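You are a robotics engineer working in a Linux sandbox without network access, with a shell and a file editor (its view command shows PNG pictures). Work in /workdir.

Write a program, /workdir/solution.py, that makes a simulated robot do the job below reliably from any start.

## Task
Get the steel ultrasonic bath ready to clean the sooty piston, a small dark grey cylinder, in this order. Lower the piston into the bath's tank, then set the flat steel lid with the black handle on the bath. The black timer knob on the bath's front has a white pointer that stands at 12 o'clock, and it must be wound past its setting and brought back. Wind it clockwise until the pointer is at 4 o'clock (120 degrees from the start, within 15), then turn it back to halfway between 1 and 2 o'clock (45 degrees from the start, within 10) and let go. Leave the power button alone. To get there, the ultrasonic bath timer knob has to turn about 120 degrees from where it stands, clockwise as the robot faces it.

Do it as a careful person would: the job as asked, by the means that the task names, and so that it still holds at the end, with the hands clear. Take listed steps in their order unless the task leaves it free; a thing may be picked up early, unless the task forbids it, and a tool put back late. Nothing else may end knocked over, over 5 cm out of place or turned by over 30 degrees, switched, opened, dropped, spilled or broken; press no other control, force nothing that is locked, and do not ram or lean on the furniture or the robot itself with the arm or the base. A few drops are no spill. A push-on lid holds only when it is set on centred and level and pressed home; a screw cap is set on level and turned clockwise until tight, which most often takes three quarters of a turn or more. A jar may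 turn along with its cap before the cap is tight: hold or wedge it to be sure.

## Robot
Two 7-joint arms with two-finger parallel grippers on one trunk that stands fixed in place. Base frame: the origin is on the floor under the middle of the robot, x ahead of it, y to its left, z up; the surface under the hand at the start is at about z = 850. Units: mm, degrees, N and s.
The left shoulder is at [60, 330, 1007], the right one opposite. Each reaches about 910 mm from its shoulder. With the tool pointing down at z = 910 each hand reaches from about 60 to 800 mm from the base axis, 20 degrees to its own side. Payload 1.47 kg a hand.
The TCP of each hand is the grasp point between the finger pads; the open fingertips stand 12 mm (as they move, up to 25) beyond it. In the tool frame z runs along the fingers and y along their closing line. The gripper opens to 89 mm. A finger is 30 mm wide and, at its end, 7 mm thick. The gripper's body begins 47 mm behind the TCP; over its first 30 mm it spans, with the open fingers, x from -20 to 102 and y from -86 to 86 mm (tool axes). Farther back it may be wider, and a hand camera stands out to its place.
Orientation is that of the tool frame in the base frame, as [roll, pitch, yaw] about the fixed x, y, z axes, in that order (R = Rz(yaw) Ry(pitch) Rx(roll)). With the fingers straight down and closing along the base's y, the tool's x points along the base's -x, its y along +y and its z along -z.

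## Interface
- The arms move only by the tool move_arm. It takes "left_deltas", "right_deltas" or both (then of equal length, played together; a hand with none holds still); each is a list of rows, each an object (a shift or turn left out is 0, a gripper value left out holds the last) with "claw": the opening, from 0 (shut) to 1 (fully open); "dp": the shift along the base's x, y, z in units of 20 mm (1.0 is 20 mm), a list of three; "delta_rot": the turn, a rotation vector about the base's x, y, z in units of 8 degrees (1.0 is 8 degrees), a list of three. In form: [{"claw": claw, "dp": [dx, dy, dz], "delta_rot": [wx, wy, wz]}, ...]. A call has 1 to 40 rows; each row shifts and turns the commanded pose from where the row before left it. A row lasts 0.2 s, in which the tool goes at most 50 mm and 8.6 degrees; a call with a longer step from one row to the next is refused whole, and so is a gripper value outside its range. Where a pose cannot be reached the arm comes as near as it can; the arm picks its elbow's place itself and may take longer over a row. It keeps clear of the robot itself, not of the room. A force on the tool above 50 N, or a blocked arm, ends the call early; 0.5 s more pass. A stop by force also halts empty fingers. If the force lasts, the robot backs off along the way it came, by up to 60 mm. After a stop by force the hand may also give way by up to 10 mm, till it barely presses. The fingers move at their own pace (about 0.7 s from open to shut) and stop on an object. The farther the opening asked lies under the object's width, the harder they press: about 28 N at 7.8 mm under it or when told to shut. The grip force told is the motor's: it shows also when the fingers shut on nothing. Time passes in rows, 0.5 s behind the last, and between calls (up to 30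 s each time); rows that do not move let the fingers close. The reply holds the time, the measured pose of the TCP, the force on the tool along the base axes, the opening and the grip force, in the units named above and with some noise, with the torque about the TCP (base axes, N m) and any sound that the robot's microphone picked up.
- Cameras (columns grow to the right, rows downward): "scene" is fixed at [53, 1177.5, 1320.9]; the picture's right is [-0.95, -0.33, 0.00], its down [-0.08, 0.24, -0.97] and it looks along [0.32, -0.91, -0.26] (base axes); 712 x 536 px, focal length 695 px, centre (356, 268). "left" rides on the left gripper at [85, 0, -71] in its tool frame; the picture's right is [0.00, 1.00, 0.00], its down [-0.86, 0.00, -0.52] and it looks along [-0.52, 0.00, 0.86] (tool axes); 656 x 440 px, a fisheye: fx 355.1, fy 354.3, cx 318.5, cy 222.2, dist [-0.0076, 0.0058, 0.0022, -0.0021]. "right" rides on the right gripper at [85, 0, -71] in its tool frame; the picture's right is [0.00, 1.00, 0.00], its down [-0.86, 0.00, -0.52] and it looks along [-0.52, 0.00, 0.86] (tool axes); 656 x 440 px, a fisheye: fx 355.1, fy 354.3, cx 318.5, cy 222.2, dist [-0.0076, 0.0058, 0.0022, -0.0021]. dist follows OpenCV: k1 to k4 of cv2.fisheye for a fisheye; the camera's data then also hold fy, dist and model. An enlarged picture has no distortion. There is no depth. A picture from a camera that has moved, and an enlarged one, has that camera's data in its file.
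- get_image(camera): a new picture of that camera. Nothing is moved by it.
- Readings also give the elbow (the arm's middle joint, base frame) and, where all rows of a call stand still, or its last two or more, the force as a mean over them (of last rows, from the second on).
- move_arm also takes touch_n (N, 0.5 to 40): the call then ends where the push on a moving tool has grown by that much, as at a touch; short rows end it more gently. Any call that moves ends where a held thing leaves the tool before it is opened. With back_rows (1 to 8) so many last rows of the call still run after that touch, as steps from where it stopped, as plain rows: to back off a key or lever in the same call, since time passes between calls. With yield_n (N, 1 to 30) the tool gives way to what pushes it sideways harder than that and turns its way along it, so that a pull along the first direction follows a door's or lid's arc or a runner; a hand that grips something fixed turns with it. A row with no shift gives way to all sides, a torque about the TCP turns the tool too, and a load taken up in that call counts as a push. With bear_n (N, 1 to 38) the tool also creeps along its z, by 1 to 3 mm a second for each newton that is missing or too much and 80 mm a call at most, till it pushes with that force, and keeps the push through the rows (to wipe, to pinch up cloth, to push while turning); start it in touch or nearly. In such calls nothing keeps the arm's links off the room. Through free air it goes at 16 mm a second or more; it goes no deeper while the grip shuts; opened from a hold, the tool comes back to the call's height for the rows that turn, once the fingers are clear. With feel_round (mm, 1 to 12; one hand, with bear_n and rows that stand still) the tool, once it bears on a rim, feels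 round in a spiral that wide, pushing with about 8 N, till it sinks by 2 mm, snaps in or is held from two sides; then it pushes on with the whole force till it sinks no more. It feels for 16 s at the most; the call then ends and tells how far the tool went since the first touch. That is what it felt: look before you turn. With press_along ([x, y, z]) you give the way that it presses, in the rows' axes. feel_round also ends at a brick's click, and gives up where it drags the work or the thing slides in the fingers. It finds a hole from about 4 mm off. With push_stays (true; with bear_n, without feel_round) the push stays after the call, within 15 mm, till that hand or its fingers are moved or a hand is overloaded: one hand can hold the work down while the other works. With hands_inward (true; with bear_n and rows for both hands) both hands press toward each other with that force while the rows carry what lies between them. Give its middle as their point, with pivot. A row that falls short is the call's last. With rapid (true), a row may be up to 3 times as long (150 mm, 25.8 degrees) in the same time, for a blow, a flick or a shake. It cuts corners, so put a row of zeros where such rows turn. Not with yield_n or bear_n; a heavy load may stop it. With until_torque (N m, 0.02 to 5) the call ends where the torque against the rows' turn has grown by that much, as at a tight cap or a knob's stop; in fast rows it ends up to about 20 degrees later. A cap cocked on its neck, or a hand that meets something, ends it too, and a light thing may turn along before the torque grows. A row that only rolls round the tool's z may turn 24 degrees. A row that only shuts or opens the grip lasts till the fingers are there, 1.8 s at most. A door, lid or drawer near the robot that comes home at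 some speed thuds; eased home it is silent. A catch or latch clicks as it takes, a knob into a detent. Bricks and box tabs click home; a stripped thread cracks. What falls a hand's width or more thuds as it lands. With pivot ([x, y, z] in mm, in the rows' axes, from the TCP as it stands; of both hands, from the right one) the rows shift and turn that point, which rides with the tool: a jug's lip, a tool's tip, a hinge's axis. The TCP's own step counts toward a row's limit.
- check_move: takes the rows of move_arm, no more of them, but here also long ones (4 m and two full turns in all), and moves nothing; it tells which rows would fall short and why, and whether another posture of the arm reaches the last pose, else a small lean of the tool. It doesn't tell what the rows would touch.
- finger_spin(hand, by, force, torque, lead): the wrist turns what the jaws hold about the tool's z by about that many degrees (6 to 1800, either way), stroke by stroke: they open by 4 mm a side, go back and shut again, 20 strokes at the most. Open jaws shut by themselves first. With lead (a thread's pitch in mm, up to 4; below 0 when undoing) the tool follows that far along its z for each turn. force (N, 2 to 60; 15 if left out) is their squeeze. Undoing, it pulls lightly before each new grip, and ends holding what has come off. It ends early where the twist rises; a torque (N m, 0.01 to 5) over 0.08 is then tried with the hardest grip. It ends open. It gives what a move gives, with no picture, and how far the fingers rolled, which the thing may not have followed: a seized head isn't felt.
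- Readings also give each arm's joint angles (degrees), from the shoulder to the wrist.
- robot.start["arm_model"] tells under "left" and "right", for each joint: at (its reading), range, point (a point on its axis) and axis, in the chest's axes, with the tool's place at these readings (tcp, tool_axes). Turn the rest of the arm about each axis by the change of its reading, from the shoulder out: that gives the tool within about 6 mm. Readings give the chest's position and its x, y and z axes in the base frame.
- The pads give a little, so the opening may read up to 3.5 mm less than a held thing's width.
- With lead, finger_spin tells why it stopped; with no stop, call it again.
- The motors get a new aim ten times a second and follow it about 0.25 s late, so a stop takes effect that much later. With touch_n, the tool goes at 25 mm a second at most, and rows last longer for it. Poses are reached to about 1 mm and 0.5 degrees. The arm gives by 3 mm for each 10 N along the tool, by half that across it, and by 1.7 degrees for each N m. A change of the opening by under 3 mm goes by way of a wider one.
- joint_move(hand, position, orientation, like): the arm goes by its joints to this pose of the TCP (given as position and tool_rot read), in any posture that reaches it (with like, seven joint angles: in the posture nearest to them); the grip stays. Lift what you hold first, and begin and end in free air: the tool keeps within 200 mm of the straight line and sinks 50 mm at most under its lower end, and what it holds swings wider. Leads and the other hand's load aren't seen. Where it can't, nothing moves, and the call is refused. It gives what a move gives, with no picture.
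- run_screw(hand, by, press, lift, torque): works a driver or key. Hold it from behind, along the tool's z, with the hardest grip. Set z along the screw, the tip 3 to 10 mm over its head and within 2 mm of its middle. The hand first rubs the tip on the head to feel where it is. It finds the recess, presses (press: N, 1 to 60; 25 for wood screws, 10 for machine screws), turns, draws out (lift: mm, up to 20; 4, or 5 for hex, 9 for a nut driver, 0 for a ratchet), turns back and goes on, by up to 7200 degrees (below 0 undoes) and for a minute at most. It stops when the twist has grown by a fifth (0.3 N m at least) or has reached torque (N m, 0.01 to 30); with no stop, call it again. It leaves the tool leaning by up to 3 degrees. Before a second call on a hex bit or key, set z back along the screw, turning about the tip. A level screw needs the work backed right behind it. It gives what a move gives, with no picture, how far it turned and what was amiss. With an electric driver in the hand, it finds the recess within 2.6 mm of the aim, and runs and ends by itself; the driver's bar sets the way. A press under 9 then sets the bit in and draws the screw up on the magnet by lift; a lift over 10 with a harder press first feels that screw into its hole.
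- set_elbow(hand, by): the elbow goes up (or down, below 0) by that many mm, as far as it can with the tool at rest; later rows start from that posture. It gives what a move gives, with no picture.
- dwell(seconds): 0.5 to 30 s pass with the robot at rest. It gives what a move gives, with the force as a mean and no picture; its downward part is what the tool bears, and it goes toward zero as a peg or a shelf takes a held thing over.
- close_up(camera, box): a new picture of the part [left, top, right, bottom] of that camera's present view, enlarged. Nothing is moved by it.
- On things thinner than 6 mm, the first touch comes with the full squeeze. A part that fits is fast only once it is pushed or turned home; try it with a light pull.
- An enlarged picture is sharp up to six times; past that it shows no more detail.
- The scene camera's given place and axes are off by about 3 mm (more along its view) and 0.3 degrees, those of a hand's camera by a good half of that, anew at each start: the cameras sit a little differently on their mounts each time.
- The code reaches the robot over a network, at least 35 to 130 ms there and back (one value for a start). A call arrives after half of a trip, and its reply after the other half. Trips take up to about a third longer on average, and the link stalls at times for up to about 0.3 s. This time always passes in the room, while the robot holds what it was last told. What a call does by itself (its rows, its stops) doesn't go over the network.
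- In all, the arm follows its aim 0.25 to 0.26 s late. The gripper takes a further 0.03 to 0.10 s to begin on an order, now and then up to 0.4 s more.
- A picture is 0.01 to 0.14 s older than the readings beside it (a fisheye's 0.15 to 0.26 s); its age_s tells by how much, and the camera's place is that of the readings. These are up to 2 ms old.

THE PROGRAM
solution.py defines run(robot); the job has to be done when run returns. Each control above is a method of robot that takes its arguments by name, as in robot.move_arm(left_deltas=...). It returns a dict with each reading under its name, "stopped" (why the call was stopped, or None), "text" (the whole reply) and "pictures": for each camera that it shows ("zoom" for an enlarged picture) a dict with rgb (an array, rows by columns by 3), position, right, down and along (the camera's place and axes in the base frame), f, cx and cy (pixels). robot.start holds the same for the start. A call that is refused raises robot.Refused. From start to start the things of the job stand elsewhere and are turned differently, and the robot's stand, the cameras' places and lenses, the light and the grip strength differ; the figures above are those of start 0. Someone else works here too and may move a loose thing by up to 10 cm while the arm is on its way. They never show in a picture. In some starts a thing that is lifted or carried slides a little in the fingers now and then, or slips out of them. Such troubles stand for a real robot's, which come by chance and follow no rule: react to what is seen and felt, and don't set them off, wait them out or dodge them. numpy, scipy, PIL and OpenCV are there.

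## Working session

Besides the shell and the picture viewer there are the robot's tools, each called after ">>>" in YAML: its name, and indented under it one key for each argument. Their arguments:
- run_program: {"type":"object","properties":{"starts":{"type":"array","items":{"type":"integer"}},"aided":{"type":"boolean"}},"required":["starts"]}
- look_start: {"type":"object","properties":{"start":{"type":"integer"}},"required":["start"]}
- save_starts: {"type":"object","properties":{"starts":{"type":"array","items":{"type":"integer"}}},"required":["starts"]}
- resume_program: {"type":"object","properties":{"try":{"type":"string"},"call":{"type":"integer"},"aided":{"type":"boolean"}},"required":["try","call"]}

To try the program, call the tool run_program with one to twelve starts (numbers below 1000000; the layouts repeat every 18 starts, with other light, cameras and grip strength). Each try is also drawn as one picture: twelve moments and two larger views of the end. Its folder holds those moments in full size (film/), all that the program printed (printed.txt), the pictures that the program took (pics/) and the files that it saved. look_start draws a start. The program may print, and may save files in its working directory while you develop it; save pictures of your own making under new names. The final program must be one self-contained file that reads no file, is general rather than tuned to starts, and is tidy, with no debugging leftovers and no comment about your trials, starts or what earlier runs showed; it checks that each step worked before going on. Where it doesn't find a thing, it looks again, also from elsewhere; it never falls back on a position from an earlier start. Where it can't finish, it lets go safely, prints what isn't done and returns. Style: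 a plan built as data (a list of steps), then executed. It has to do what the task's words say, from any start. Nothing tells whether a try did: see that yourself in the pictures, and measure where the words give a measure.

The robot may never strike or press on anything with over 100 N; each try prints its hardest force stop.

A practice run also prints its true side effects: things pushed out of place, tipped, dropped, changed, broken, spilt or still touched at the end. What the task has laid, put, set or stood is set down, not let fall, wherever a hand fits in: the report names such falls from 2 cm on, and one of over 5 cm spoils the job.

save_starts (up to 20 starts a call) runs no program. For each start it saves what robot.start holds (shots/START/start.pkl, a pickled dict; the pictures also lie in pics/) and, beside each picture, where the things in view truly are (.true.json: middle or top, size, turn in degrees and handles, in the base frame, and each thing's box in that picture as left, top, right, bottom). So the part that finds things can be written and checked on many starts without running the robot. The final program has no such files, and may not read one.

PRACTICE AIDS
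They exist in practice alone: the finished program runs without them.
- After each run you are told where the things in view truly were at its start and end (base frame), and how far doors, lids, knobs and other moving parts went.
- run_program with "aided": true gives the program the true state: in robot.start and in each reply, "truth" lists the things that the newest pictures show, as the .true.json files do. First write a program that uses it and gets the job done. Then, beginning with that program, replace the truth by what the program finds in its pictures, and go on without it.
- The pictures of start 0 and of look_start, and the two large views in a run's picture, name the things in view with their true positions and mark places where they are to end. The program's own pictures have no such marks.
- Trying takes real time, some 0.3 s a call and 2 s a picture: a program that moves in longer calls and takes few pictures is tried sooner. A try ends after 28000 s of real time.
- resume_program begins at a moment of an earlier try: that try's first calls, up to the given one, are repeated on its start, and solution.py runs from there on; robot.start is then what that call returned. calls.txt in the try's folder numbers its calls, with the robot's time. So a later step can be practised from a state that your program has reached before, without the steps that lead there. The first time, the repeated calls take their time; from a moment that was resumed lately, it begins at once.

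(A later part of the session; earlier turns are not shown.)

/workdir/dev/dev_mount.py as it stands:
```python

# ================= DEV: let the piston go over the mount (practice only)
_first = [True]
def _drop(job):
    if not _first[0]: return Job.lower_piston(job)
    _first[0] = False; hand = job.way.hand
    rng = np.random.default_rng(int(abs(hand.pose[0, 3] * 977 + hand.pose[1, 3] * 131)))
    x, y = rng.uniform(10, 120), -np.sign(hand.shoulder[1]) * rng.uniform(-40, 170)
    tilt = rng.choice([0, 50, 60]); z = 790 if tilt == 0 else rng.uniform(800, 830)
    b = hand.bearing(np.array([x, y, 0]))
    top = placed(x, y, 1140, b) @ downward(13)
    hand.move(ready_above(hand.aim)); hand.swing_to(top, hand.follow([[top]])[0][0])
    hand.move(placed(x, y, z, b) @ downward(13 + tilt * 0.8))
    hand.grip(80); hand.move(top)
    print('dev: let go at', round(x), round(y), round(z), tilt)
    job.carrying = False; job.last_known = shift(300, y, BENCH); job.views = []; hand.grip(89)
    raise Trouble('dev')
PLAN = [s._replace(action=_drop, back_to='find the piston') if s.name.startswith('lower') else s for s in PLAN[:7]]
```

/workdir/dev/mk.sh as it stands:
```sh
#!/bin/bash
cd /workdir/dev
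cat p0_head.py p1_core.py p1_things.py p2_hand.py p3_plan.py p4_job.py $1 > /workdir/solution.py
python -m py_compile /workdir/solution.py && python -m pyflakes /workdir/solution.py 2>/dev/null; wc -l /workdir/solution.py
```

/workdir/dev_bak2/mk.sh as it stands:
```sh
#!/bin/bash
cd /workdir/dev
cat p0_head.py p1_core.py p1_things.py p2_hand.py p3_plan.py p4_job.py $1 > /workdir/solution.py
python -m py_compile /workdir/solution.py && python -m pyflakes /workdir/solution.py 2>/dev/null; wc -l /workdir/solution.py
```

```bash
cd /workdir; cut -c1-190 runs/034_start6/log.txt | sed -n 61,140p
```

```text
    seek None
   126.0 r joint 0  [ 464.4  -92.1 1220.2] F [ 0.3  0.5 -0.3] w 88.7 g 0.0 q [ 30 -24   0 112   0  59   0]  
   127.1 r dwell 0  [ 464.5  -91.9 1220. ] F [ 0.1  0.  -0.8] w 88.7 g 0.1 q [ 30 -24   0 112   0  59   0]  
  view 10
    seek None
   131.6 r joint 0  [ 360.5 -269.2 1149.9] F [-0.5  0.7 -0.1] w 88.7 g 0.1 q [ 11 -30   0 115   0  96   0]  
   134.8 r move_ 13  [ 169.8 -629.5 1149.5] F [0.1 0.  0. ] w 88.7 g 0.1 q [-20 -36 -31 112 -18  99  21]  
   137.0 l joint 0  [ 337.8  299.9 1219.6] F [-0.9  0.9  0.5] w 88.6 g 0.0 q [  6 -38   0 110   0  98   0]  
   138.1 l dwell 0  [ 337.9  299.9 1219.6] F [0.2 0.4 0.4] w 88.6 g 0.1 q [  6 -38   0 110   0  98   0]  
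  view 11
    seek (array([321.2,  19.7, 873.5]), 'upended', np.float64(1.65))
    ok cpu 21.2 bath [ 649.1 -139.6] 0.2 thing [321.2  19.7 873.5] 
# to the far side
    ok cpu 0.0 bath [ 649.1 -139.6] 0.2 thing [321.2  19.7 873.5] 
# reach for the piston
   144.2 l joint 0  [ 359.9  271.  1149.8] F [-0.6  0.4  0.9] w 88.6 g 0.0 q [ 11 -30   0 115   0  96   0]  
   148.2 l move_ 13  [ 169.3  627.  1148.7] F [-0.4  0.2 -0.4] w 88.6 g 0.2 q [-20 -36 -31 113 -18  99  21]  
   150.3 r joint 0  [ 321.    21.6 1140.1] F [-0.1 -0.7 -0.2] w 88.7 g 0.1 q [ 51 -17   2 110   0  74   0]  
    check every row is in reach
    way right ('piston', 40.0, 0) clear 13.6 cost 0.13
    ok cpu 2.7 bath [ 649.1 -139.6] 0.2 thing [321.2  19.7 873.5] 
# pick up the piston
   151.4 r move_ 1  [ 322.3   20.7 1139.7] F [-0.8 -0.3 -0.6] w 65.9 g 0.0 q [ 51 -18   2 110   1  74  -1]  
   157.4 r move_ 27 5.0 [ 322.2   17.3 1005.2] F [-0.5 -0.7 -0.1] w 65.9 g 0.1 q [ 50 -18   3 132   2  52  -1]  
  view 12
    fit upended [320.   19.7 873.5] yaw 0.0 tilt 0.0 m 0.89 s 1.00
   162.6 r move_ 22 5.0 [320.6  19.3 894.7] F [-0.3 -0.1  0.3] w 65.9 g 0.1 q [ 49  -8   4 143   2  32  -1]  
  view 13
    fit upended [320.1  20.5 873.5] yaw 0.0 tilt 0.0 m 0.79 s 1.00
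   164.4 r move_ 1  [321.1  18.7 894.7] F [-0.2 -0.1  0.3] w 39.4 g 27.4 q [ 49  -8   4 143   2  32  -1]  
   165.5 r dwell 0  [321.1  18.7 894.7] F [ 0.3 -0.1 -0.1] w 39.4 g 27.3 q [ 49  -8   4 143   2  32  -1]  
   167.6 r move_ 9  [ 319.8   20.8 1082.8] F [-1.4 -0.7  1.1] w 0.5 g 21.7 q [ 51 -19   2 121   1  65  -1] stopped in row 8 (right hand): the held thing left the tool; the commanded pose is 
!! it slipped out of the right hand
   168.6 r dwell 0  [ 319.5   20.5 1079. ] F [ 0.2 -0.5  0.5] w 0.5 g 20.5 q [ 51 -19   2 121   1  64  -1]  
   169.8 r move_ 1  [ 319.5   20.5 1079. ] F [ 0.1 -0.3 -0.3] w 52.3 g 0.1 q [ 51 -19   2 121   1  64  -1]  
   171.6 r move_ 6  [ 311.4   10.  1137.6] F [-1.1  1.   0.5] w 52.3 g 0.0 q [ 50 -20   2 113   1  74  -1]  
   172.7 r move_ 1  [ 311.5    9.9 1137.6] F [ 0.2 -0.1 -0.4] w 88.5 g 0.2 q [ 50 -20   2 113   1  74  -1]  
# find the piston
   174.5 r joint 0  [ 284.1  -27.6 1219. ] F [ 0.6 -0.1  0. ] w 88.5 g 0.0 q [ 52 -29   1 108   1  82  -1]  
   175.6 r dwell 0  [ 284.   -27.7 1219.2] F [-0.6 -0.3  0.8] w 88.5 g 0.1 q [ 52 -29   1 108   1  82  -1]  
  view 14
    seek (array([350.4, -37.9, 870. ]), 'lying', np.float64(1.18))
    ok cpu 2.8 bath [ 649.1 -139.6] 0.2 thing [350.4 -37.9 870. ] lying
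# to the far side
    ok cpu 0.0 bath [ 649.1 -139.6] 0.2 thing [350.4 -37.9 870. ] lying
# reach for the piston
   181.4 r joint 0  [ 351.   -36.7 1138.8] F [-1.   0.3 -0.4] w 88.5 g 0.0 q [ 43 -22   3 114  -3  76  19]  
    check every row is in reach
    way right ('piston', 47.0, 0) clear 9.9 cost 0.15
    ok cpu 1.9 bath [ 649.1 -139.6] 0.2 thing [350.4 -37.9 870. ] lying
# pick up the piston
   183.2 r move_ 1  [ 350.8  -38.  1140.3] F [-1.1 -0.6 -0.2] w 73.0 g 0.0 q [ 43 -22   3 114  -3  76  19]  
   189.3 r move_ 28 5.0 [ 351.  -38. 1000.] F [ 0.3 -0.3  0.2] w 73.0 g 0.1 q [ 42 -22   4 136  -3  52  20]  
  view 15
    fit lying [344.4 -39.5 870. ] yaw 23.8 tilt 0.0 m 0.84 s 1.00
   194.7 r move_ 23 5.0 [344.6 -39.7 888.9] F [ 0.1 -0.2  0.4] w 73.0 g 0.0 q [ 40 -13   7 148  -6  32  28]  
  view 16
    fit lying [344.1 -39.2 870. ] yaw 22.4 tilt 0.0 m 0.79 s 1.00
   196.5 r move_ 1  [344.6 -39.7 889.2] F [0.3 0.3 0.2] w 46.7 g 27.8 q [ 40 -13   7 149  -6  32  28]  
   197.6 r dwell 0  [344.6 -39.7 889.2] F [-0.9 -0.5 -0.4] w 46.7 g 28.2 q [ 40 -13   7 149  -6  32  28]  
   199.9 r move_ 9  [ 344.7  -37.6 1099.1] F [0.3 0.2 0.3] w 46.7 g 27.8 q [ 42 -24   5 122  -4  69  26]  
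  view 17
    held [-3.   0.  18.9] yaw 22.0 tilt 90
    ok cpu 0.3 bath [ 649.1 -139.6] 0.2 thing [344.1 -39.2 870. ] lying
# lower the piston into the tank
   203.4 r move_ 14  [ 635.  -140.  1097.8] F [-0.6  1.  -0.9] w 46.7 g 28.0 q [26 11 -7 88 -6 63 21]  
  view 18
    held [-3.3  0.  18.7] yaw 0.0 tilt 90
  view 19
    fit bath [ 648.  -141.2 1030. ] yaw 0.3 tilt 0.0 m 0.96 s 0.69
   210.4 r move_ 31 5.0 [ 675.5 -141.2  955.7] F [-0.2  0.2 -0.5] w 46.7 g 28.3 q [ 26  25 -10  90   0  53  17]  
   212.8 r move_ 13 3 [ 678.6 -140.9  949.2] F [ 0.1  0.1 -0.2] w 46.7 g 27.8 q [ 26  26 -10  89   1  52  17] stopped in row 9 (right hand): the force on the tool changed by as much as was a
   213.8 r move_ 1  [ 678.6 -140.9  949.2] F [ 0.1 -0.4 -0.2] w 61.2 g 0.1 q [ 26  26 -10  89   1  52  17]  
   217.0 r move_ 13  [ 633.1 -140.5 1098.1] F [ 0.   1.  -0.4] w 61.2 g 0.0 q [ 29  11 -10  88  -5  64  21]  
   218.2 r move_ 1  [ 633.1 -140.5 1098.1] F [ 0.2 -0.3 -0.8] w 88.6 g 0.1 q [ 29  11 -10  88  -5  64  21]  
    ok cpu 0.2 bath [ 648.  -141.2] 0.3 thing [344.1 -39.2 870. ] lying
# look into the tank
  view 20
   220.0 r move_ 6  [ 497.6 -141.5 1140.5] F [-0.8 -0.3 -0.2] w 88.6 g 0.0 q [ 32  -9  -5 102  -7  76  27]  
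    fit bath [ 647.9 -141.6 1030. ] yaw 0.2 tilt 0.0 m 0.97 s 0.78
```

View /workdir/runs/034_start6/film.png

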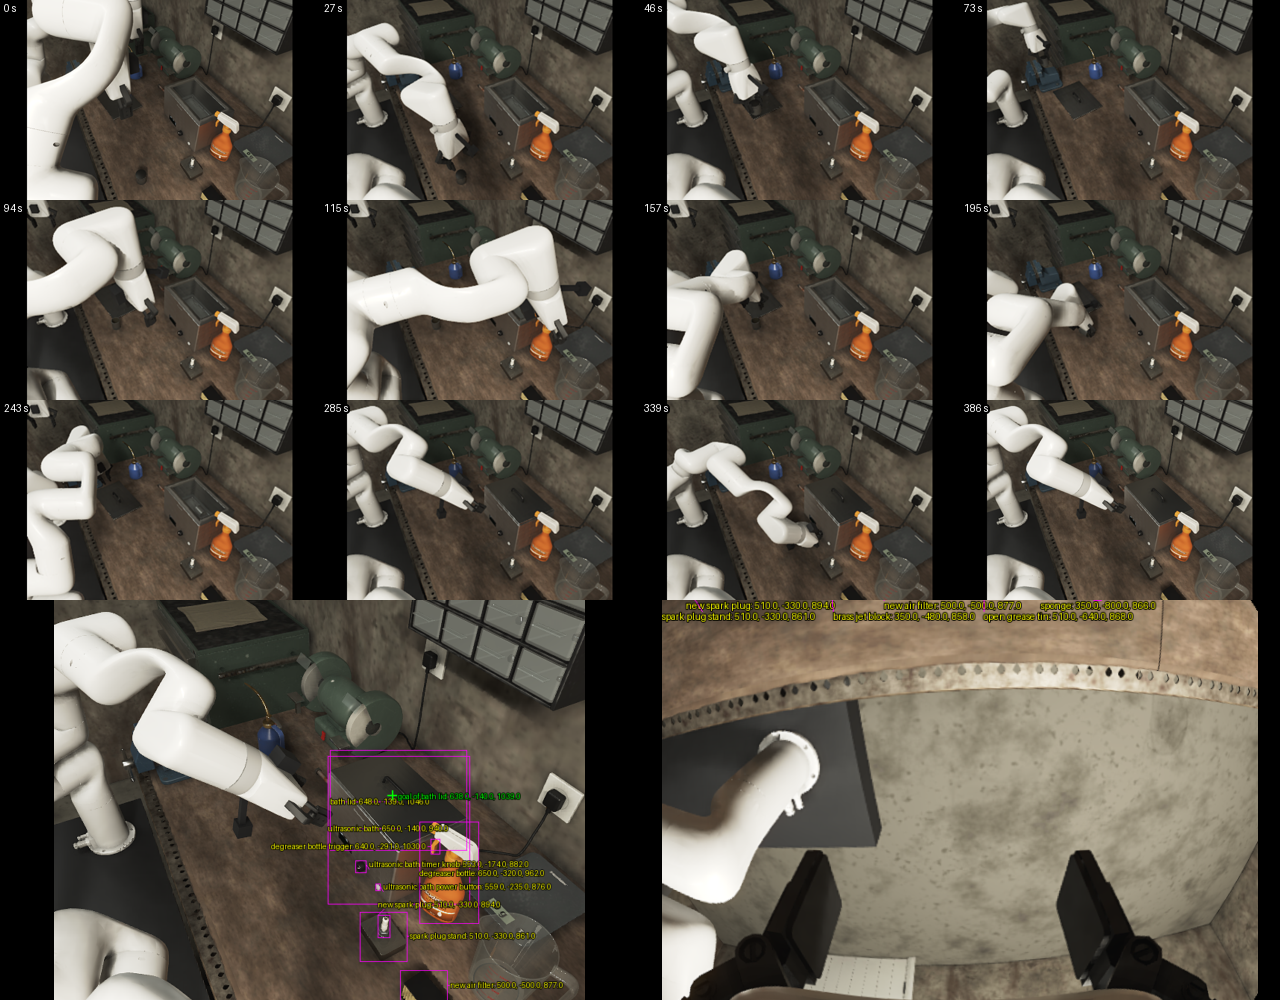

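```bash
cd /workdir/dev; cat dev_mount.py dev_tail.py > dev_both.py; ./mk.sh dev_both.py
```

```text
1435 /workdir/solution.py
```

>>> run_program:
  starts: [1,8,0,13]
  aided: true

```text
start 1: the program ran to its end; ended at 264 s after 120 calls; force stops 0; side effects: none; picture: runs/035_start1/film.png
truly, at the start (base frame, mm): sooty piston middle [279.0, -201.0, 873.0], turned 35.0 degrees; bath lid middle [330.0, 341.0, 866.0], turned -171.0 degrees; ultrasonic bath middle [650.0, 160.0, 940.0], turned -90.0 degrees; ultrasonic bath timer knob middle [553.0, 126.0, 882.0], turned to 0.0 degrees (shut 0.0, open 270.0); degreaser bottle trigger middle [640.0, 9.0, 1030.0], turned to -0.0 degrees (shut 0.0, open 20.0); new spark plug middle [510.0, -30.0, 894.0], turned -90.0 degrees; spark plug stand middle [510.0, -30.0, 861.0], turned -90.0 degrees; brass jet block middle [350.0, -180.0, 858.0], turned -90.0 degrees; new air filter middle [500.0, -200.0, 877.0], turned -86.0 degrees; degreaser bottle middle [650.0, -20.0, 962.0], turned -70.0 degrees; measuring jug middle [650.0, -220.0, 922.0], turned -70.0 degrees
truly, at the end (base frame, mm): sooty piston middle [677.0, 158.0, 930.0], turned 180.0 degrees; bath top [650.0, 160.0, 910.0], turned -90.0 degrees; bath lid middle [330.0, 341.0, 866.0], turned -171.0 degrees; ultrasonic bath middle [650.0, 160.0, 940.0], turned -90.0 degrees; ultrasonic bath timer knob middle [553.0, 126.0, 882.0], turned to 0.0 degrees (shut 0.0, open 270.0); degreaser bottle trigger middle [640.0, 9.0, 1030.0], turned to -0.0 degrees (shut 0.0, open 20.0); new spark plug middle [510.0, -30.0, 894.0], turned -90.0 degrees; degreaser bottle middle [650.0, -20.0, 962.0], turned -70.0 degrees; spark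 plug stand middle [510.0, -30.0, 861.0], turned -90.0 degrees; spare sprocket middle [350.0, -650.0, 852.0], turned -90.0 degrees; sponge middle [350.0, -500.0, 866.0]; wheel spindle middle [644.0, 410.0, 859.0], turned -88.0 degrees; bottom third small-parts cabinet drawer middle [895.0, 151.0, 1299.0], slid to 0.0 (shut 0.0, open 125.0); bottom second small-parts cabinet drawer middle [895.0, 248.0, 1299.0], slid to 0.0 (shut 0.0, open 125.0); bottom right small-parts cabinet drawer middle [895.0, 54.0, 1299.0], slid to 0.0 (shut 0.0, open 125.0); new air filter middle [500.0, -200.0, 877.0], turned -86.0 degrees
truly, parts that move: ultrasonic bath timer knob turns from 0 (shut) to 270 (open) degrees: 0 at the start, 0 to 0 on the way, 0 at the end; degreaser bottle trigger turns from 0 (shut) to 20 (open) degrees: -0 at the start, -0 to -0 on the way, -0 at the end; ultrasonic bath power button slides from 0 (shut) to 2 (open) mm: -0 at the start, -0 to -0 on the way, -0 at the end; vice jaw slides from 0 (shut) to 80 (open) mm: 0 at the start, 0 to 0 on the way, 0 at the end; vice screw bar turns from 0 (shut) to 200 (open) degrees: 0 at the start, 0 to 0 on the way, 0 at the end; kitchen scale tare button slides from 0 (shut) to 2 (open) mm: -0 at the start, -0 to -0 on the way, -0 at the end; bottom third small-parts cabinet drawer slides from 0 (shut) to 125 (open) mm: 0 at the start, 0 to 0 on the way, 0 at the end; bottom second small-parts cabinet drawer slides from 0 (shut) to 125 (open) mm: 0 at the start, 0 to 0 on the way, 0 at the end
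Could not lower the piston into the tank: the left hand fell short by 238 mm and 29 degrees.
Could not lower the piston into the tank: it slipped out of the left hand.
Could not pick up the piston: the piston is not where it was seen.
Could not lower the piston into the tank: it slipped out of the left hand.
Could not pick up the piston: the piston is not where it was seen.
Done: the piston is in the tank, the lid is on and the timer is set.
t 264.0 None

start 8: the program ran to its end; ended at 117 s after 49 calls; force stops 0; side effects: none; picture: runs/035_start8/film.png
truly, at the start (base frame, mm): sooty piston middle [248.0, -206.0, 873.0], turned -92.0 degrees; bath lid middle [308.0, 113.0, 866.0], turned 98.0 degrees; ultrasonic bath middle [650.0, -140.0, 940.0], turned -90.0 degrees; ultrasonic bath timer knob middle [553.0, -174.0, 882.0], turned to 0.0 degrees (shut 0.0, open 270.0); degreaser bottle trigger middle [640.0, -291.0, 1030.0], turned to -0.0 degrees (shut 0.0, open 20.0); new spark plug middle [510.0, -330.0, 894.0], turned -90.0 degrees; spindle nut middle [648.0, 16.0, 859.0], turned 170.0 degrees; wheel spindle middle [644.0, 110.0, 859.0], turned -88.0 degrees; spark plug stand middle [510.0, -330.0, 861.0], turned -90.0 degrees; M8 x 30 bolt middle [894.0, 46.0, 1287.0], turned 0.0 degrees; ultrasonic bath power button middle [559.0, -235.0, 876.0], slid to -0.0 (shut 0.0, open 2.0); bottom left small-parts cabinet drawer middle [895.0, 45.0, 1299.0], slid to 0.0 (shut 0.0, open 125.0); brass jet block middle [350.0, -480.0, 858.0], turned -90.0 degrees; bottom second small-parts cabinet drawer middle [895.0, -52.0, 1299.0], slid to 0.0 (shut 0.0, open 125.0); M8 x 50 bolt middle [894.0, 46.0, 1360.0], turned 0.0 degrees
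truly, at the end (base frame, mm): sooty piston middle [674.0, -140.0, 933.0], turned 56.0 degrees; bath top [650.0, -140.0, 910.0], turned -90.0 degrees; bath lid middle [308.0, 113.0, 866.0], turned 98.0 degrees; ultrasonic bath middle [650.0, -140.0, 940.0], turned -90.0 degrees; ultrasonic bath timer knob middle [553.0, -174.0, 882.0], turned to 0.0 degrees (shut 0.0, open 270.0); degreaser bottle trigger middle [640.0, -291.0, 1030.0], turned to -0.0 degrees (shut 0.0, open 20.0); ultrasonic bath power button middle [559.0, -235.0, 876.0], slid to -0.0 (shut 0.0, open 2.0); vice jaw middle [240.0, 430.0, 920.0], slid to 0.0 (shut 0.0, open 80.0); new spark plug middle [510.0, -330.0, 894.0], turned -90.0 degrees; degreaser bottle middle [650.0, -320.0, 962.0], turned -70.0 degrees; vice screw bar middle [165.0, 430.0, 896.0], turned to 0.0 degrees (shut 0.0, open 200.0); spark plug stand middle [510.0, -330.0, 861.0], turned -90.0 degrees; spindle nut middle [648.0, 16.0, 859.0], turned 170.0 degrees; wheel spindle middle [644.0, 110.0, 859.0], turned -88.0 degrees; M8 x 40 bolt middle [894.0, -148.0, 1287.0], turned 0.0 degrees; bottom third small-parts cabinet drawer middle [895.0, -148.0, 1299.0], slid to 0.0 (shut 0.0, open 125.0)
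truly, parts that move: ultrasonic bath timer knob turns from 0 (shut) to 270 (open) degrees: 0 at the start, 0 to 0 on the way, 0 at the end; degreaser bottle trigger turns from 0 (shut) to 20 (open) degrees: -0 at the start, -0 to -0 on the way, -0 at the end; ultrasonic bath power button slides from 0 (shut) to 2 (open) mm: -0 at the start, -0 to -0 on the way, -0 at the end; bottom left small-parts cabinet drawer slides from 0 (shut) to 125 (open) mm: 0 at the start, 0 to 0 on the way, 0 at the end; bottom second small-parts cabinet drawer slides from 0 (shut) to 125 (open) mm: 0 at the start, 0 to 0 on the way, 0 at the end; vice jaw slides from 0 (shut) to 80 (open) mm: 0 at the start, 0 to 0 on the way, 0 at the end; vice screw bar turns from 0 (shut) to 200 (open) degrees: 0 at the start, 0 to 0 on the way, 0 at the end; bottom third small-parts cabinet drawer slides from 0 (shut) to 125 (open) mm: 0 at the start, 0 to 0 on the way, 0 at the end
dev: let go at 31 42 790 0
Could not lower the piston into the tank: dev.
Done: the piston is in the tank, the lid is on and the timer is set.
t 117.2 None

start 0: the program ran to its end; ended at 1125 s after 524 calls; force stops 0; side effects: piston is still touched; sooty piston was let fall 3 cm into its place; picture: runs/035_start0/film.png
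truly, at the start (base frame, mm): sooty piston middle [229.0, 7.0, 873.0], turned 47.0 degrees; bath lid middle [325.0, 492.0, 866.0], turned -105.0 degrees; ultrasonic bath middle [650.0, 160.0, 940.0], turned -90.0 degrees; ultrasonic bath timer knob middle [553.0, 126.0, 882.0], turned to 0.0 degrees (shut 0.0, open 270.0); degreaser bottle trigger middle [640.0, 9.0, 1030.0], turned to -0.0 degrees (shut 0.0, open 20.0); new spark plug middle [510.0, -30.0, 894.0], turned -90.0 degrees; brass jet block middle [350.0, -180.0, 858.0], turned -90.0 degrees; spark plug stand middle [510.0, -30.0, 861.0], turned -90.0 degrees; new air filter middle [500.0, -200.0, 877.0], turned -86.0 degrees; ultrasonic bath power button middle [559.0, 65.0, 876.0], slid to -0.0 (shut 0.0, open 2.0); degreaser bottle middle [650.0, -20.0, 962.0], turned -70.0 degrees
truly, at the end (base frame, mm): sooty piston middle [36.0, -83.0, 760.0], turned 1.0 degrees; bath lid middle [325.0, 492.0, 866.0], turned -105.0 degrees; ultrasonic bath middle [650.0, 160.0, 940.0], turned -90.0 degrees; ultrasonic bath timer knob middle [553.0, 126.0, 882.0], turned to 0.0 degrees (shut 0.0, open 270.0); spare sprocket middle [350.0, -650.0, 852.0], turned -90.0 degrees; sponge middle [350.0, -500.0, 866.0]; brass jet block middle [350.0, -180.0, 858.0], turned -90.0 degrees
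truly, parts that move: ultrasonic bath timer knob turns from 0 (shut) to 270 (open) degrees: 0 at the start, 0 to 0 on the way, 0 at the end; degreaser bottle trigger turns from 0 (shut) to 20 (open) degrees: -0 at the start, -0 to -0 on the way, -0 at the end; ultrasonic bath power button slides from 0 (shut) to 2 (open) mm: -0 at the start, -0 to -0 on the way, -0 at the end; vice jaw slides from 0 (shut) to 80 (open) mm: 0 at the start, 0 to 0 on the way, 0 at the end; vice screw bar turns from 0 (shut) to 200 (open) degrees: 0 at the start, 0 to 0 on the way, 0 at the end; bottom left small-parts cabinet drawer slides from 0 (shut) to 125 (open) mm: 0 at the start, 0 to 0 on the way, 0 at the end; third left small-parts cabinet drawer slides from 0 (shut) to 125 (open) mm: 0 at the start, 0 to 0 on the way, 0 at the end; bench grinder wheels turns from 0 (shut) to 180 (open) degrees: 0 at the start, 0 to 0 on the way, 0 at the end
dev: let go at 39 -86 818 60
Could not lower the piston into the tank: dev.
Could not pick up the piston: the piston is not where it was seen.
Could not pick up the piston: the piston is not where it was seen.
Could not pick up the piston: the piston is not where it was seen.
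Could not reach for the piston: neither hand has a way to it.
Could not reach for the piston: neither hand has a way to it.
Could not pick up the piston: the piston is not where it was seen.
Could not reach for the piston: the piston is not where it was seen.
Could not reach for the piston: neither hand has a way to it.
Could not pick up the piston: the piston is not where it was seen.
Could not pick up the piston: the hand met something above the piston.
Could not reach for the piston: neither hand has a way to it.
Could not pick up the piston: the piston is not where it was seen.
Not done: find the piston; reach for the piston; pick up the piston; lower the piston into the tank; look into the tank; see the piston in the tank.
t 1125.2 None

start 13: the program ran to its end; ended at 298 s after 143 calls; force stops 0; side effects: none; picture: runs/035_start13/film.png
truly, at the start (base frame, mm): sooty piston middle [247.0, -105.0, 873.0], turned -79.0 degrees; bath lid middle [410.0, 317.0, 866.0], turned -90.0 degrees; ultrasonic bath middle [650.0, 160.0, 940.0], turned -90.0 degrees; ultrasonic bath timer knob middle [553.0, 126.0, 882.0], turned to 0.0 degrees (shut 0.0, open 270.0); degreaser bottle trigger middle [640.0, 9.0, 1030.0], turned to -0.0 degrees (shut 0.0, open 20.0); new spark plug middle [510.0, -30.0, 894.0], turned -90.0 degrees; brass jet block middle [350.0, -180.0, 858.0], turned -90.0 degrees; spark plug stand middle [510.0, -30.0, 861.0], turned -90.0 degrees; new air filter middle [500.0, -200.0, 877.0], turned -86.0 degrees; degreaser bottle middle [650.0, -20.0, 962.0], turned -70.0 degrees
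truly, at the end (base frame, mm): sooty piston middle [674.0, 161.0, 930.0], turned -90.0 degrees; bath top [650.0, 160.0, 910.0], turned -90.0 degrees; bath lid middle [410.0, 317.0, 866.0], turned -90.0 degrees; ultrasonic bath middle [650.0, 160.0, 940.0], turned -90.0 degrees; ultrasonic bath timer knob middle [553.0, 126.0, 882.0], turned to 0.0 degrees (shut 0.0, open 270.0); degreaser bottle trigger middle [640.0, 9.0, 1030.0], turned to -0.0 degrees (shut 0.0, open 20.0); new spark plug middle [510.0, -30.0, 894.0], turned -90.0 degrees; degreaser bottle middle [650.0, -20.0, 962.0], turned -70.0 degrees; spark plug stand middle [510.0, -30.0, 861.0], turned -90.0 degrees; spare sprocket middle [350.0, -650.0, 852.0], turned -90.0 degrees; spindle nut middle [648.0, 316.0, 859.0], turned 170.0 degrees; sponge middle [350.0, -500.0, 866.0]; wheel spindle middle [644.0, 410.0, 859.0], turned -88.0 degrees; bottom third small-parts cabinet drawer middle [895.0, 151.0, 1299.0], slid to 0.0 (shut 0.0, open 125.0); bottom second small-parts cabinet drawer middle [895.0, 248.0, 1299.0], slid to 0.0 (shut 0.0, open 125.0); bottom right small-parts cabinet drawer middle [895.0, 54.0, 1299.0], slid to 0.0 (shut 0.0, open 125.0)
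truly, parts that move: ultrasonic bath timer knob turns from 0 (shut) to 270 (open) degrees: 0 at the start, 0 to 0 on the way, 0 at the end; degreaser bottle trigger turns from 0 (shut) to 20 (open) degrees: -0 at the start, -0 to -0 on the way, -0 at the end; ultrasonic bath power button slides from 0 (shut) to 2 (open) mm: -0 at the start, -0 to -0 on the way, -0 at the end; vice jaw slides from 0 (shut) to 80 (open) mm: 0 at the start, 0 to 0 on the way, 0 at the end; bottom third small-parts cabinet drawer slides from 0 (shut) to 125 (open) mm: 0 at the start, 0 to 0 on the way, 0 at the end; bottom second small-parts cabinet drawer slides from 0 (shut) to 125 (open) mm: 0 at the start, 0 to 0 on the way, 0 at the end; bottom right small-parts cabinet drawer slides from 0 (shut) to 125 (open) mm: 0 at the start, 0 to 0 on the way, 0 at the end; kitchen scale tare button slides from 0 (shut) to 2 (open) mm: -0 at the start, -0 to -0 on the way, -0 at the end
dev: let go at 105 -135 804 50
Could not lower the piston into the tank: dev.
Could not reach for the piston: the piston did not come to rest where it should.
Done: the piston is in the tank, the lid is on and the timer is set.
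t 298.3 None
```

```bash
cd /workdir; cut -c1-200 runs/035_start0/log.txt | grep -v dwell | sed -n 20,150p
```

```text
  view 2
    fit standing [230.1   6.4 873.5] yaw 0.0 tilt 0.0 m 0.79 s 1.00
    32.7 l move_ 22 5.0 [230.3   6.1 894.8] F [ 0.9 -0.4 -0.2] w 65.7 g 0.1 q [ 59 -23   4 156   2  34  -2]  
  view 3
    fit standing [230.5   5.9 873.5] yaw 0.0 tilt 0.0 m 0.84 s 1.00
    34.5 l move_ 1  [230.2   6.2 894.8] F [-0.7 -0.3 -0.4] w 39.9 g 28.5 q [ 59 -23   4 156   3  34  -2]  
    38.1 l move_ 9  [ 231.4    4.6 1100.3] F [-0.6 -0.4 -0.4] w 39.9 g 27.4 q [ 60 -32   2 128   1  71  -1]  
  view 4
    held [-6.2 -0.3 20.4] yaw 47.0 tilt 0
    ok cpu 0.2 bath [648.9 157. ] -0.7 thing [230.5   5.9 873.5] 
# lower the piston into the tank
    39.5 l move_ 3  [ 231.2    4.5 1139. ] F [ 0.5  1.  -0.1] w 39.9 g 27.5 q [ 60 -31   2 121   1  77  -1]  
    41.7 l joint 0  [  39.1  -85.9 1139.8] F [-0.4  0.7  0. ] w 39.9 g 27.5 q [ 90 -21   3 114   1  75  -1]  
    45.4 l move_ 11  [ 37.2 -85.6 818.7] F [-0.1 -0.9 -1. ] w 39.9 g 28.0 q [ 98  35  -4 166   0 -82   2]  
    46.6 l move_ 1  [ 37.3 -85.5 818.7] F [-1.  -0.9  0.5] w 80.1 g 0.0 q [ 98  35  -4 166   0 -82   2]  
    49.4 l move_ 11  [  38.3  -85.5 1139.5] F [0.  0.4 0.7] w 80.1 g 0.1 q [ 86 -22   6 114   3  74  -2]  
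    50.4 l move_ 1  [  38.3  -85.7 1139.4] F [-0.5  0.4 -1.3] w 88.9 g 0.1 q [ 86 -22   6 114   3  74  -2]  
!! dev
    52.4 l move_ 1  [  38.3  -85.7 1139.4] F [ 0.3 -0.7 -0.3] w 88.9 g 0.2 q [ 86 -22   6 114   3  74  -2]  
# find the piston
    55.0 l joint 0  [ 359.7  270.4 1150. ] F [-0.2 -0.4  0. ] w 88.9 g 0.0 q [ 11 -30   0 115   0  96   0]  
    58.2 l move_ 13  [ 169.4  629.8 1150. ] F [0.  0.8 0. ] w 88.9 g 0.0 q [-20 -36 -31 112 -18  99  20]  
    60.5 r joint 0  [ 257.5 -128.  1219.8] F [ 0.6 -0.9  0.1] w 89.0 g 0.1 q [ 45 -45   0 117   0  89   0]  
  view 5
    seek None
    65.8 r joint 0  [  46.5  -50.5 1219.7] F [-0.7  0.3 -0.3] w 89.0 g 0.1 q [ 90 -45   2 116   1  91  -1]  
  view 6
    seek (array([546. , 207.5, 873.5]), 'upended', np.float64(0.99))
    seek (array([ 39.1, -83.2, 763.5]), 'standing', np.float64(1.23))
    ok cpu 9.3 bath [648.9 157. ] -0.7 thing [ 39.1 -83.2 763.5] 
# reach for the piston
    78.7 r joint 0  [ 360.5 -270.2 1150.1] F [-0.2 -0.5  0.5] w 89.0 g 0.0 q [ 11 -30   0 115   0  96   0]  
    82.0 r move_ 13  [ 169.2 -630.7 1149.9] F [ 0.9 -0.5  0. ] w 89.0 g 0.0 q [-20 -36 -31 112 -18  99  21]  
    85.1 l joint 0  [  39.   -83.2 1139.8] F [ 0.   0.4 -0.5] w 88.9 g 0.0 q [ 90 -22   2 114   1  75  -1]  
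    check every row is in reach
    way left ('piston', 40.0, 0) clear 13.6 cost 0.13
    ok cpu 2.6 bath [648.9 157. ] -0.7 thing [ 39.1 -83.2 763.5] 
# pick up the piston
    86.2 l move_ 1  [  39.4  -83.3 1140. ] F [-0.8  0.8  0.5] w 66.2 g 0.1 q [ 90 -22   2 114   1  75  -1]  
    94.8 l move_ 40 5.0 [ 39.4 -84.  939.7] F [-0.4  0.5  0.1] w 66.2 g 0.1 q [ 88 -18   5 144   3  41  -2]  
    97.3 l move_ 9 5.0 [ 38.8 -83.  895. ] F [ 0.1  0.7 -0.2] w 66.2 g 0.0 q [ 87 -13   6 148   3  32  -2]  
  view 7
    fit standing [ 48.4 -87.1 763.5] yaw 0.0 tilt 0.0 m 0.40 s 1.00
!! the piston is not where it was seen
   101.8 l move_ 13  [  39.9  -52.3 1139.1] F [ 0.1 -0.7  0.7] w 66.2 g 0.1 q [ 89 -28   2 119   2  76  -1]  
   103.0 l move_ 1  [  39.9  -52.3 1139. ] F [-0.3  0.5 -0.3] w 88.9 g 0.1 q [ 89 -28   2 119   2  76  -1]  
# find the piston
   105.7 l joint 0  [ 359.8  270.5 1150. ] F [-0.2 -0.1 -0.8] w 88.9 g 0.0 q [ 11 -30   0 115   0  96   0]  
   109.0 l move_ 13  [ 169.5  628.6 1149.9] F [ 0.3  0.1 -0.2] w 88.9 g 0.0 q [-21 -36 -30 113 -18  99  21]  
   111.3 r joint 0  [ 257.5 -128.2 1220.3] F [ 0.1 -0.6 -0.8] w 89.0 g 0.0 q [ 45 -45   0 117   0  89   0]  
  view 8
    seek None
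   116.4 r joint 0  [  46.7  -50.6 1219.9] F [ 0.2 -0.8  0.6] w 89.0 g 0.0 q [ 89 -44   2 116   2  91  -2]  
  view 9
    seek (array([545. , 206.7, 873.5]), 'upended', np.float64(1.01))
    seek (array([ 39.3, -82.7, 763.5]), 'standing', np.float64(1.09))
   125.5 r joint 0  [ 338.  -299.4 1219.8] F [ 0.7  0.5 -0.1] w 89.0 g 0.0 q [  6 -38   0 110   0  98   0]  
  view 10
    seek (array([499.9, -23.4, 870. ]), 'lying', np.float64(1.13))
   130.5 r joint 0  [ 464.4  -91.4 1219.7] F [ 0.6 -0.2  0.1] w 89.0 g 0.0 q [ 30 -24   0 112   0  59   0]  
  view 11
    seek None
   135.3 r joint 0  [ 359.7 -270.6 1150.1] F [-0.9  0.  -0.2] w 89.0 g 0.0 q [ 12 -31   0 115   0  96   0]  
   138.6 r move_ 13  [ 168.5 -629.8 1151. ] F [-0.7 -0.5  0. ] w 89.0 g 0.1 q [-21 -35 -30 112 -17  99  20]  
   140.3 l joint 0  [ 338.3  298.1 1220. ] F [-0.7 -0.1 -0.7] w 88.9 g 0.1 q [  6 -38   0 110   0  98   0]  
  view 12
    seek None
   145.2 l joint 0  [ 359.8  269.7 1149.8] F [-0.8 -0.1  0.1] w 88.9 g 0.0 q [ 11 -30   0 115   0  96   0]  
   148.4 l move_ 13  [ 171.3  631.  1150.7] F [0.  0.1 0.1] w 88.9 g 0.0 q [-21 -35 -31 112 -18  98  20]  
   149.9 r joint 0  [ 519.  -430.9 1220.5] F [0.4 0.3 0.5] w 89.0 g 0.0 q [-12 -14   0  97  -1  76   0]  
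  view 13
    seek (array([ 584.6, -952.9,  870. ]), 'lying', np.float64(1.04))
   155.3 r joint 0  [ 218.9 -598.5 1219.8] F [0.7 0.7 0.8] w 89.0 g 0.0 q [-60 -40   0 115   0  87  -1]  
  view 14
    seek None
   160.6 r joint 0  [ 359.9 -269.2 1149.8] F [ 0.3  0.3 -0.9] w 89.0 g 0.0 q [ 11 -30   0 115   0  96   0]  
   163.9 r move_ 13  [ 169.5 -630.4 1150.3] F [ 0.1  0.9 -0.6] w 89.0 g 0.1 q [-20 -36 -31 112 -18  99  21]  
   165.5 l joint 0  [ 520.   430.6 1220.1] F [ 0.2 -0.4 -0.2] w 88.9 g 0.0 q [-11 -14  -1  97   0  76   1]  
  view 15
    seek None
   171.0 l joint 0  [ 219.8  598.7 1220.2] F [0.5 0.2 0. ] w 88.9 g 0.1 q [-60 -40   0 115   0  87   0]  
  view 16
    seek None
    ok cpu 22.5 bath [648.9 157. ] -0.7 thing [499.9 -23.4 870. ] lying
# reach for the piston
   178.6 l joint 0  [ 500.9  -23.9 1140.2] F [ 0.2  0.1 -0.5] w 88.9 g 0.0 q [ 38  11   5  77 -11  82  47]  
    check every row is in reach
    way left ('piston', 47.0, 0) clear 9.9 cost 0.68
    ok cpu 1.5 bath [648.9 157. ] -0.7 thing [499.9 -23.4 870. ] lying
# pick up the piston
   180.6 l move_ 1  [ 501.   -22.9 1140.2] F [ 0.1 -0.4 -0.8] w 73.1 g 0.0 q [ 38  11   5  78 -11  82  46]  
   187.1 l move_ 29 5.0 [500.  -23.1 997.6] F [-0.5 -0.3 -0.9] w 73.1 g 0.0 q [ 37  10   6 102 -12  59  50]  
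  view 17
    fit lying [500.9 -15.  870. ] yaw 0.6 tilt 0.0 m 0.62 s 1.00
!! the piston is not where it was seen
   191.2 l move_ 11  [ 422.7   16.  1138.7] F [0.2 0.6 0.2] w 73.1 g 0.1 q [38 -6  7 98 -9 79 49]  
   192.2 l move_ 1  [ 422.7   15.9 1138.7] F [-0.8 -0.6 -0.1] w 88.4 g 0.1 q [38 -6  7 98 -9 79 49]  
# find the piston
   194.0 l joint 0  [ 360.2  270.6 1149.7] F [ 0.4 -0.3  0.3] w 88.4 g 0.0 q [ 12 -30   0 115   0  96  43]  
   197.2 l move_ 13  [ 170.8  628.6 1150.8] F [-0.3 -0.6  0.4] w 88.4 g 0.1 q [-20 -36 -31 112 -18  99  64]  
   199.6 r joint 0  [ 257.1 -128.2 1220.3] F [ 0.2 -0.3 -1.1] w 89.0 g 0.0 q [ 45 -45   0 117   0  89   0]  
  view 18
    seek (array([ 161.1, -211.4,  873.5]), 'upended', np.float64(0.99))
   204.7 r joint 0  [  47.2  -49.9 1220.4] F [-0.4 -0.5 -0.1] w 89.0 g 0.2 q [ 90 -44   2 116   1  91  -1]  
  view 19
    seek (array([544.7, 207.7, 873.5]), 'upended', np.float64(1.0))
    seek (array([ 39.1, -83. , 763.5]), 'standing', np.float64(1.01))
   214.3 r joint 0  [ 338.1 -300.  1220.2] F [-0.1 -0.6  0.1] w 89.0 g 0.0 q [  6 -38   0 110   0  98   0]  
  view 20
    seek (array([499.6, -23.7, 870. ]), 'lying', np.float64(0.95))
   219.3 r joint 0  [ 464.9  -91.  1220.2] F [-0.2  0.   1.1] w 89.0 g 0.1 q [ 30 -23   0 111   0  59   0]  
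  view 21
    seek None
   224.1 r joint 0  [ 359.6 -270.4 1150. ] F [-0.2 -1.3  0.1] w 89.0 g 0.0 q [ 11 -31   0 115   0  95   0]  
   227.4 r move_ 13  [ 170.7 -630.1 1150.3] F [-0.5  0.3 -1.2] w 89.0 g 0.0 q [-20 -35 -31 112 -18  99  21]  
   229.7 l joint 0  [ 338.   298.8 1220.2] F [-0.2  0.1  0.5] w 88.4 g 0.0 q [  6 -38   0 110   0  98   0]  
  view 22
    seek None
   234.6 l joint 0  [ 360.3  269.5 1150. ] F [-0.2  0.5  0.2] w 88.4 g 0.1 q [ 11 -30   0 115   0  96   0]  
   237.9 l move_ 13  [ 170.2  631.4 1150.5] F [0.5 0.4 0.6] w 88.4 g 0.1 q [-21 -35 -31 112 -17  99  20]  
   239.6 r joint 0  [ 519.9 -431.4 1219.8] F [ 0.  -0.4  1.1] w 89.0 g 0.0 q [-12 -14   0  97   0  76   0]  
  view 23
    seek (array([ 496.5, -149.7,  870. ]), 'lying', np.float64(1.1))
   244.9 r joint 0  [ 218.6 -598.5 1219.6] F [-0.2  0.3  0. ] w 89.0 g 0.0 q [-60 -40   0 115   1  87   0]  
  view 24
    seek None
   250.9 r joint 0  [ 359.5 -269.6 1149.8] F [-0.1 -0.3  0.2] w 89.0 g 0.1 q [ 11 -30   0 115   0  96   0]  
   254.1 r move_ 13  [ 170.7 -630.  1149.5] F [0.2 0.6 0.1] w 89.0 g 0.1 q [-20 -36 -31 112 -18  99  21]  
   255.6 l joint 0  [ 519.7  430.5 1219.8] F [ 0.2 -1.2  0.4] w 88.4 g 0.1 q [-12 -14   0  97   0  75   0]  
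  view 25
    seek (array([ 490.5, -229.3,  870. ]), 'lying', np.float64(0.96))
```

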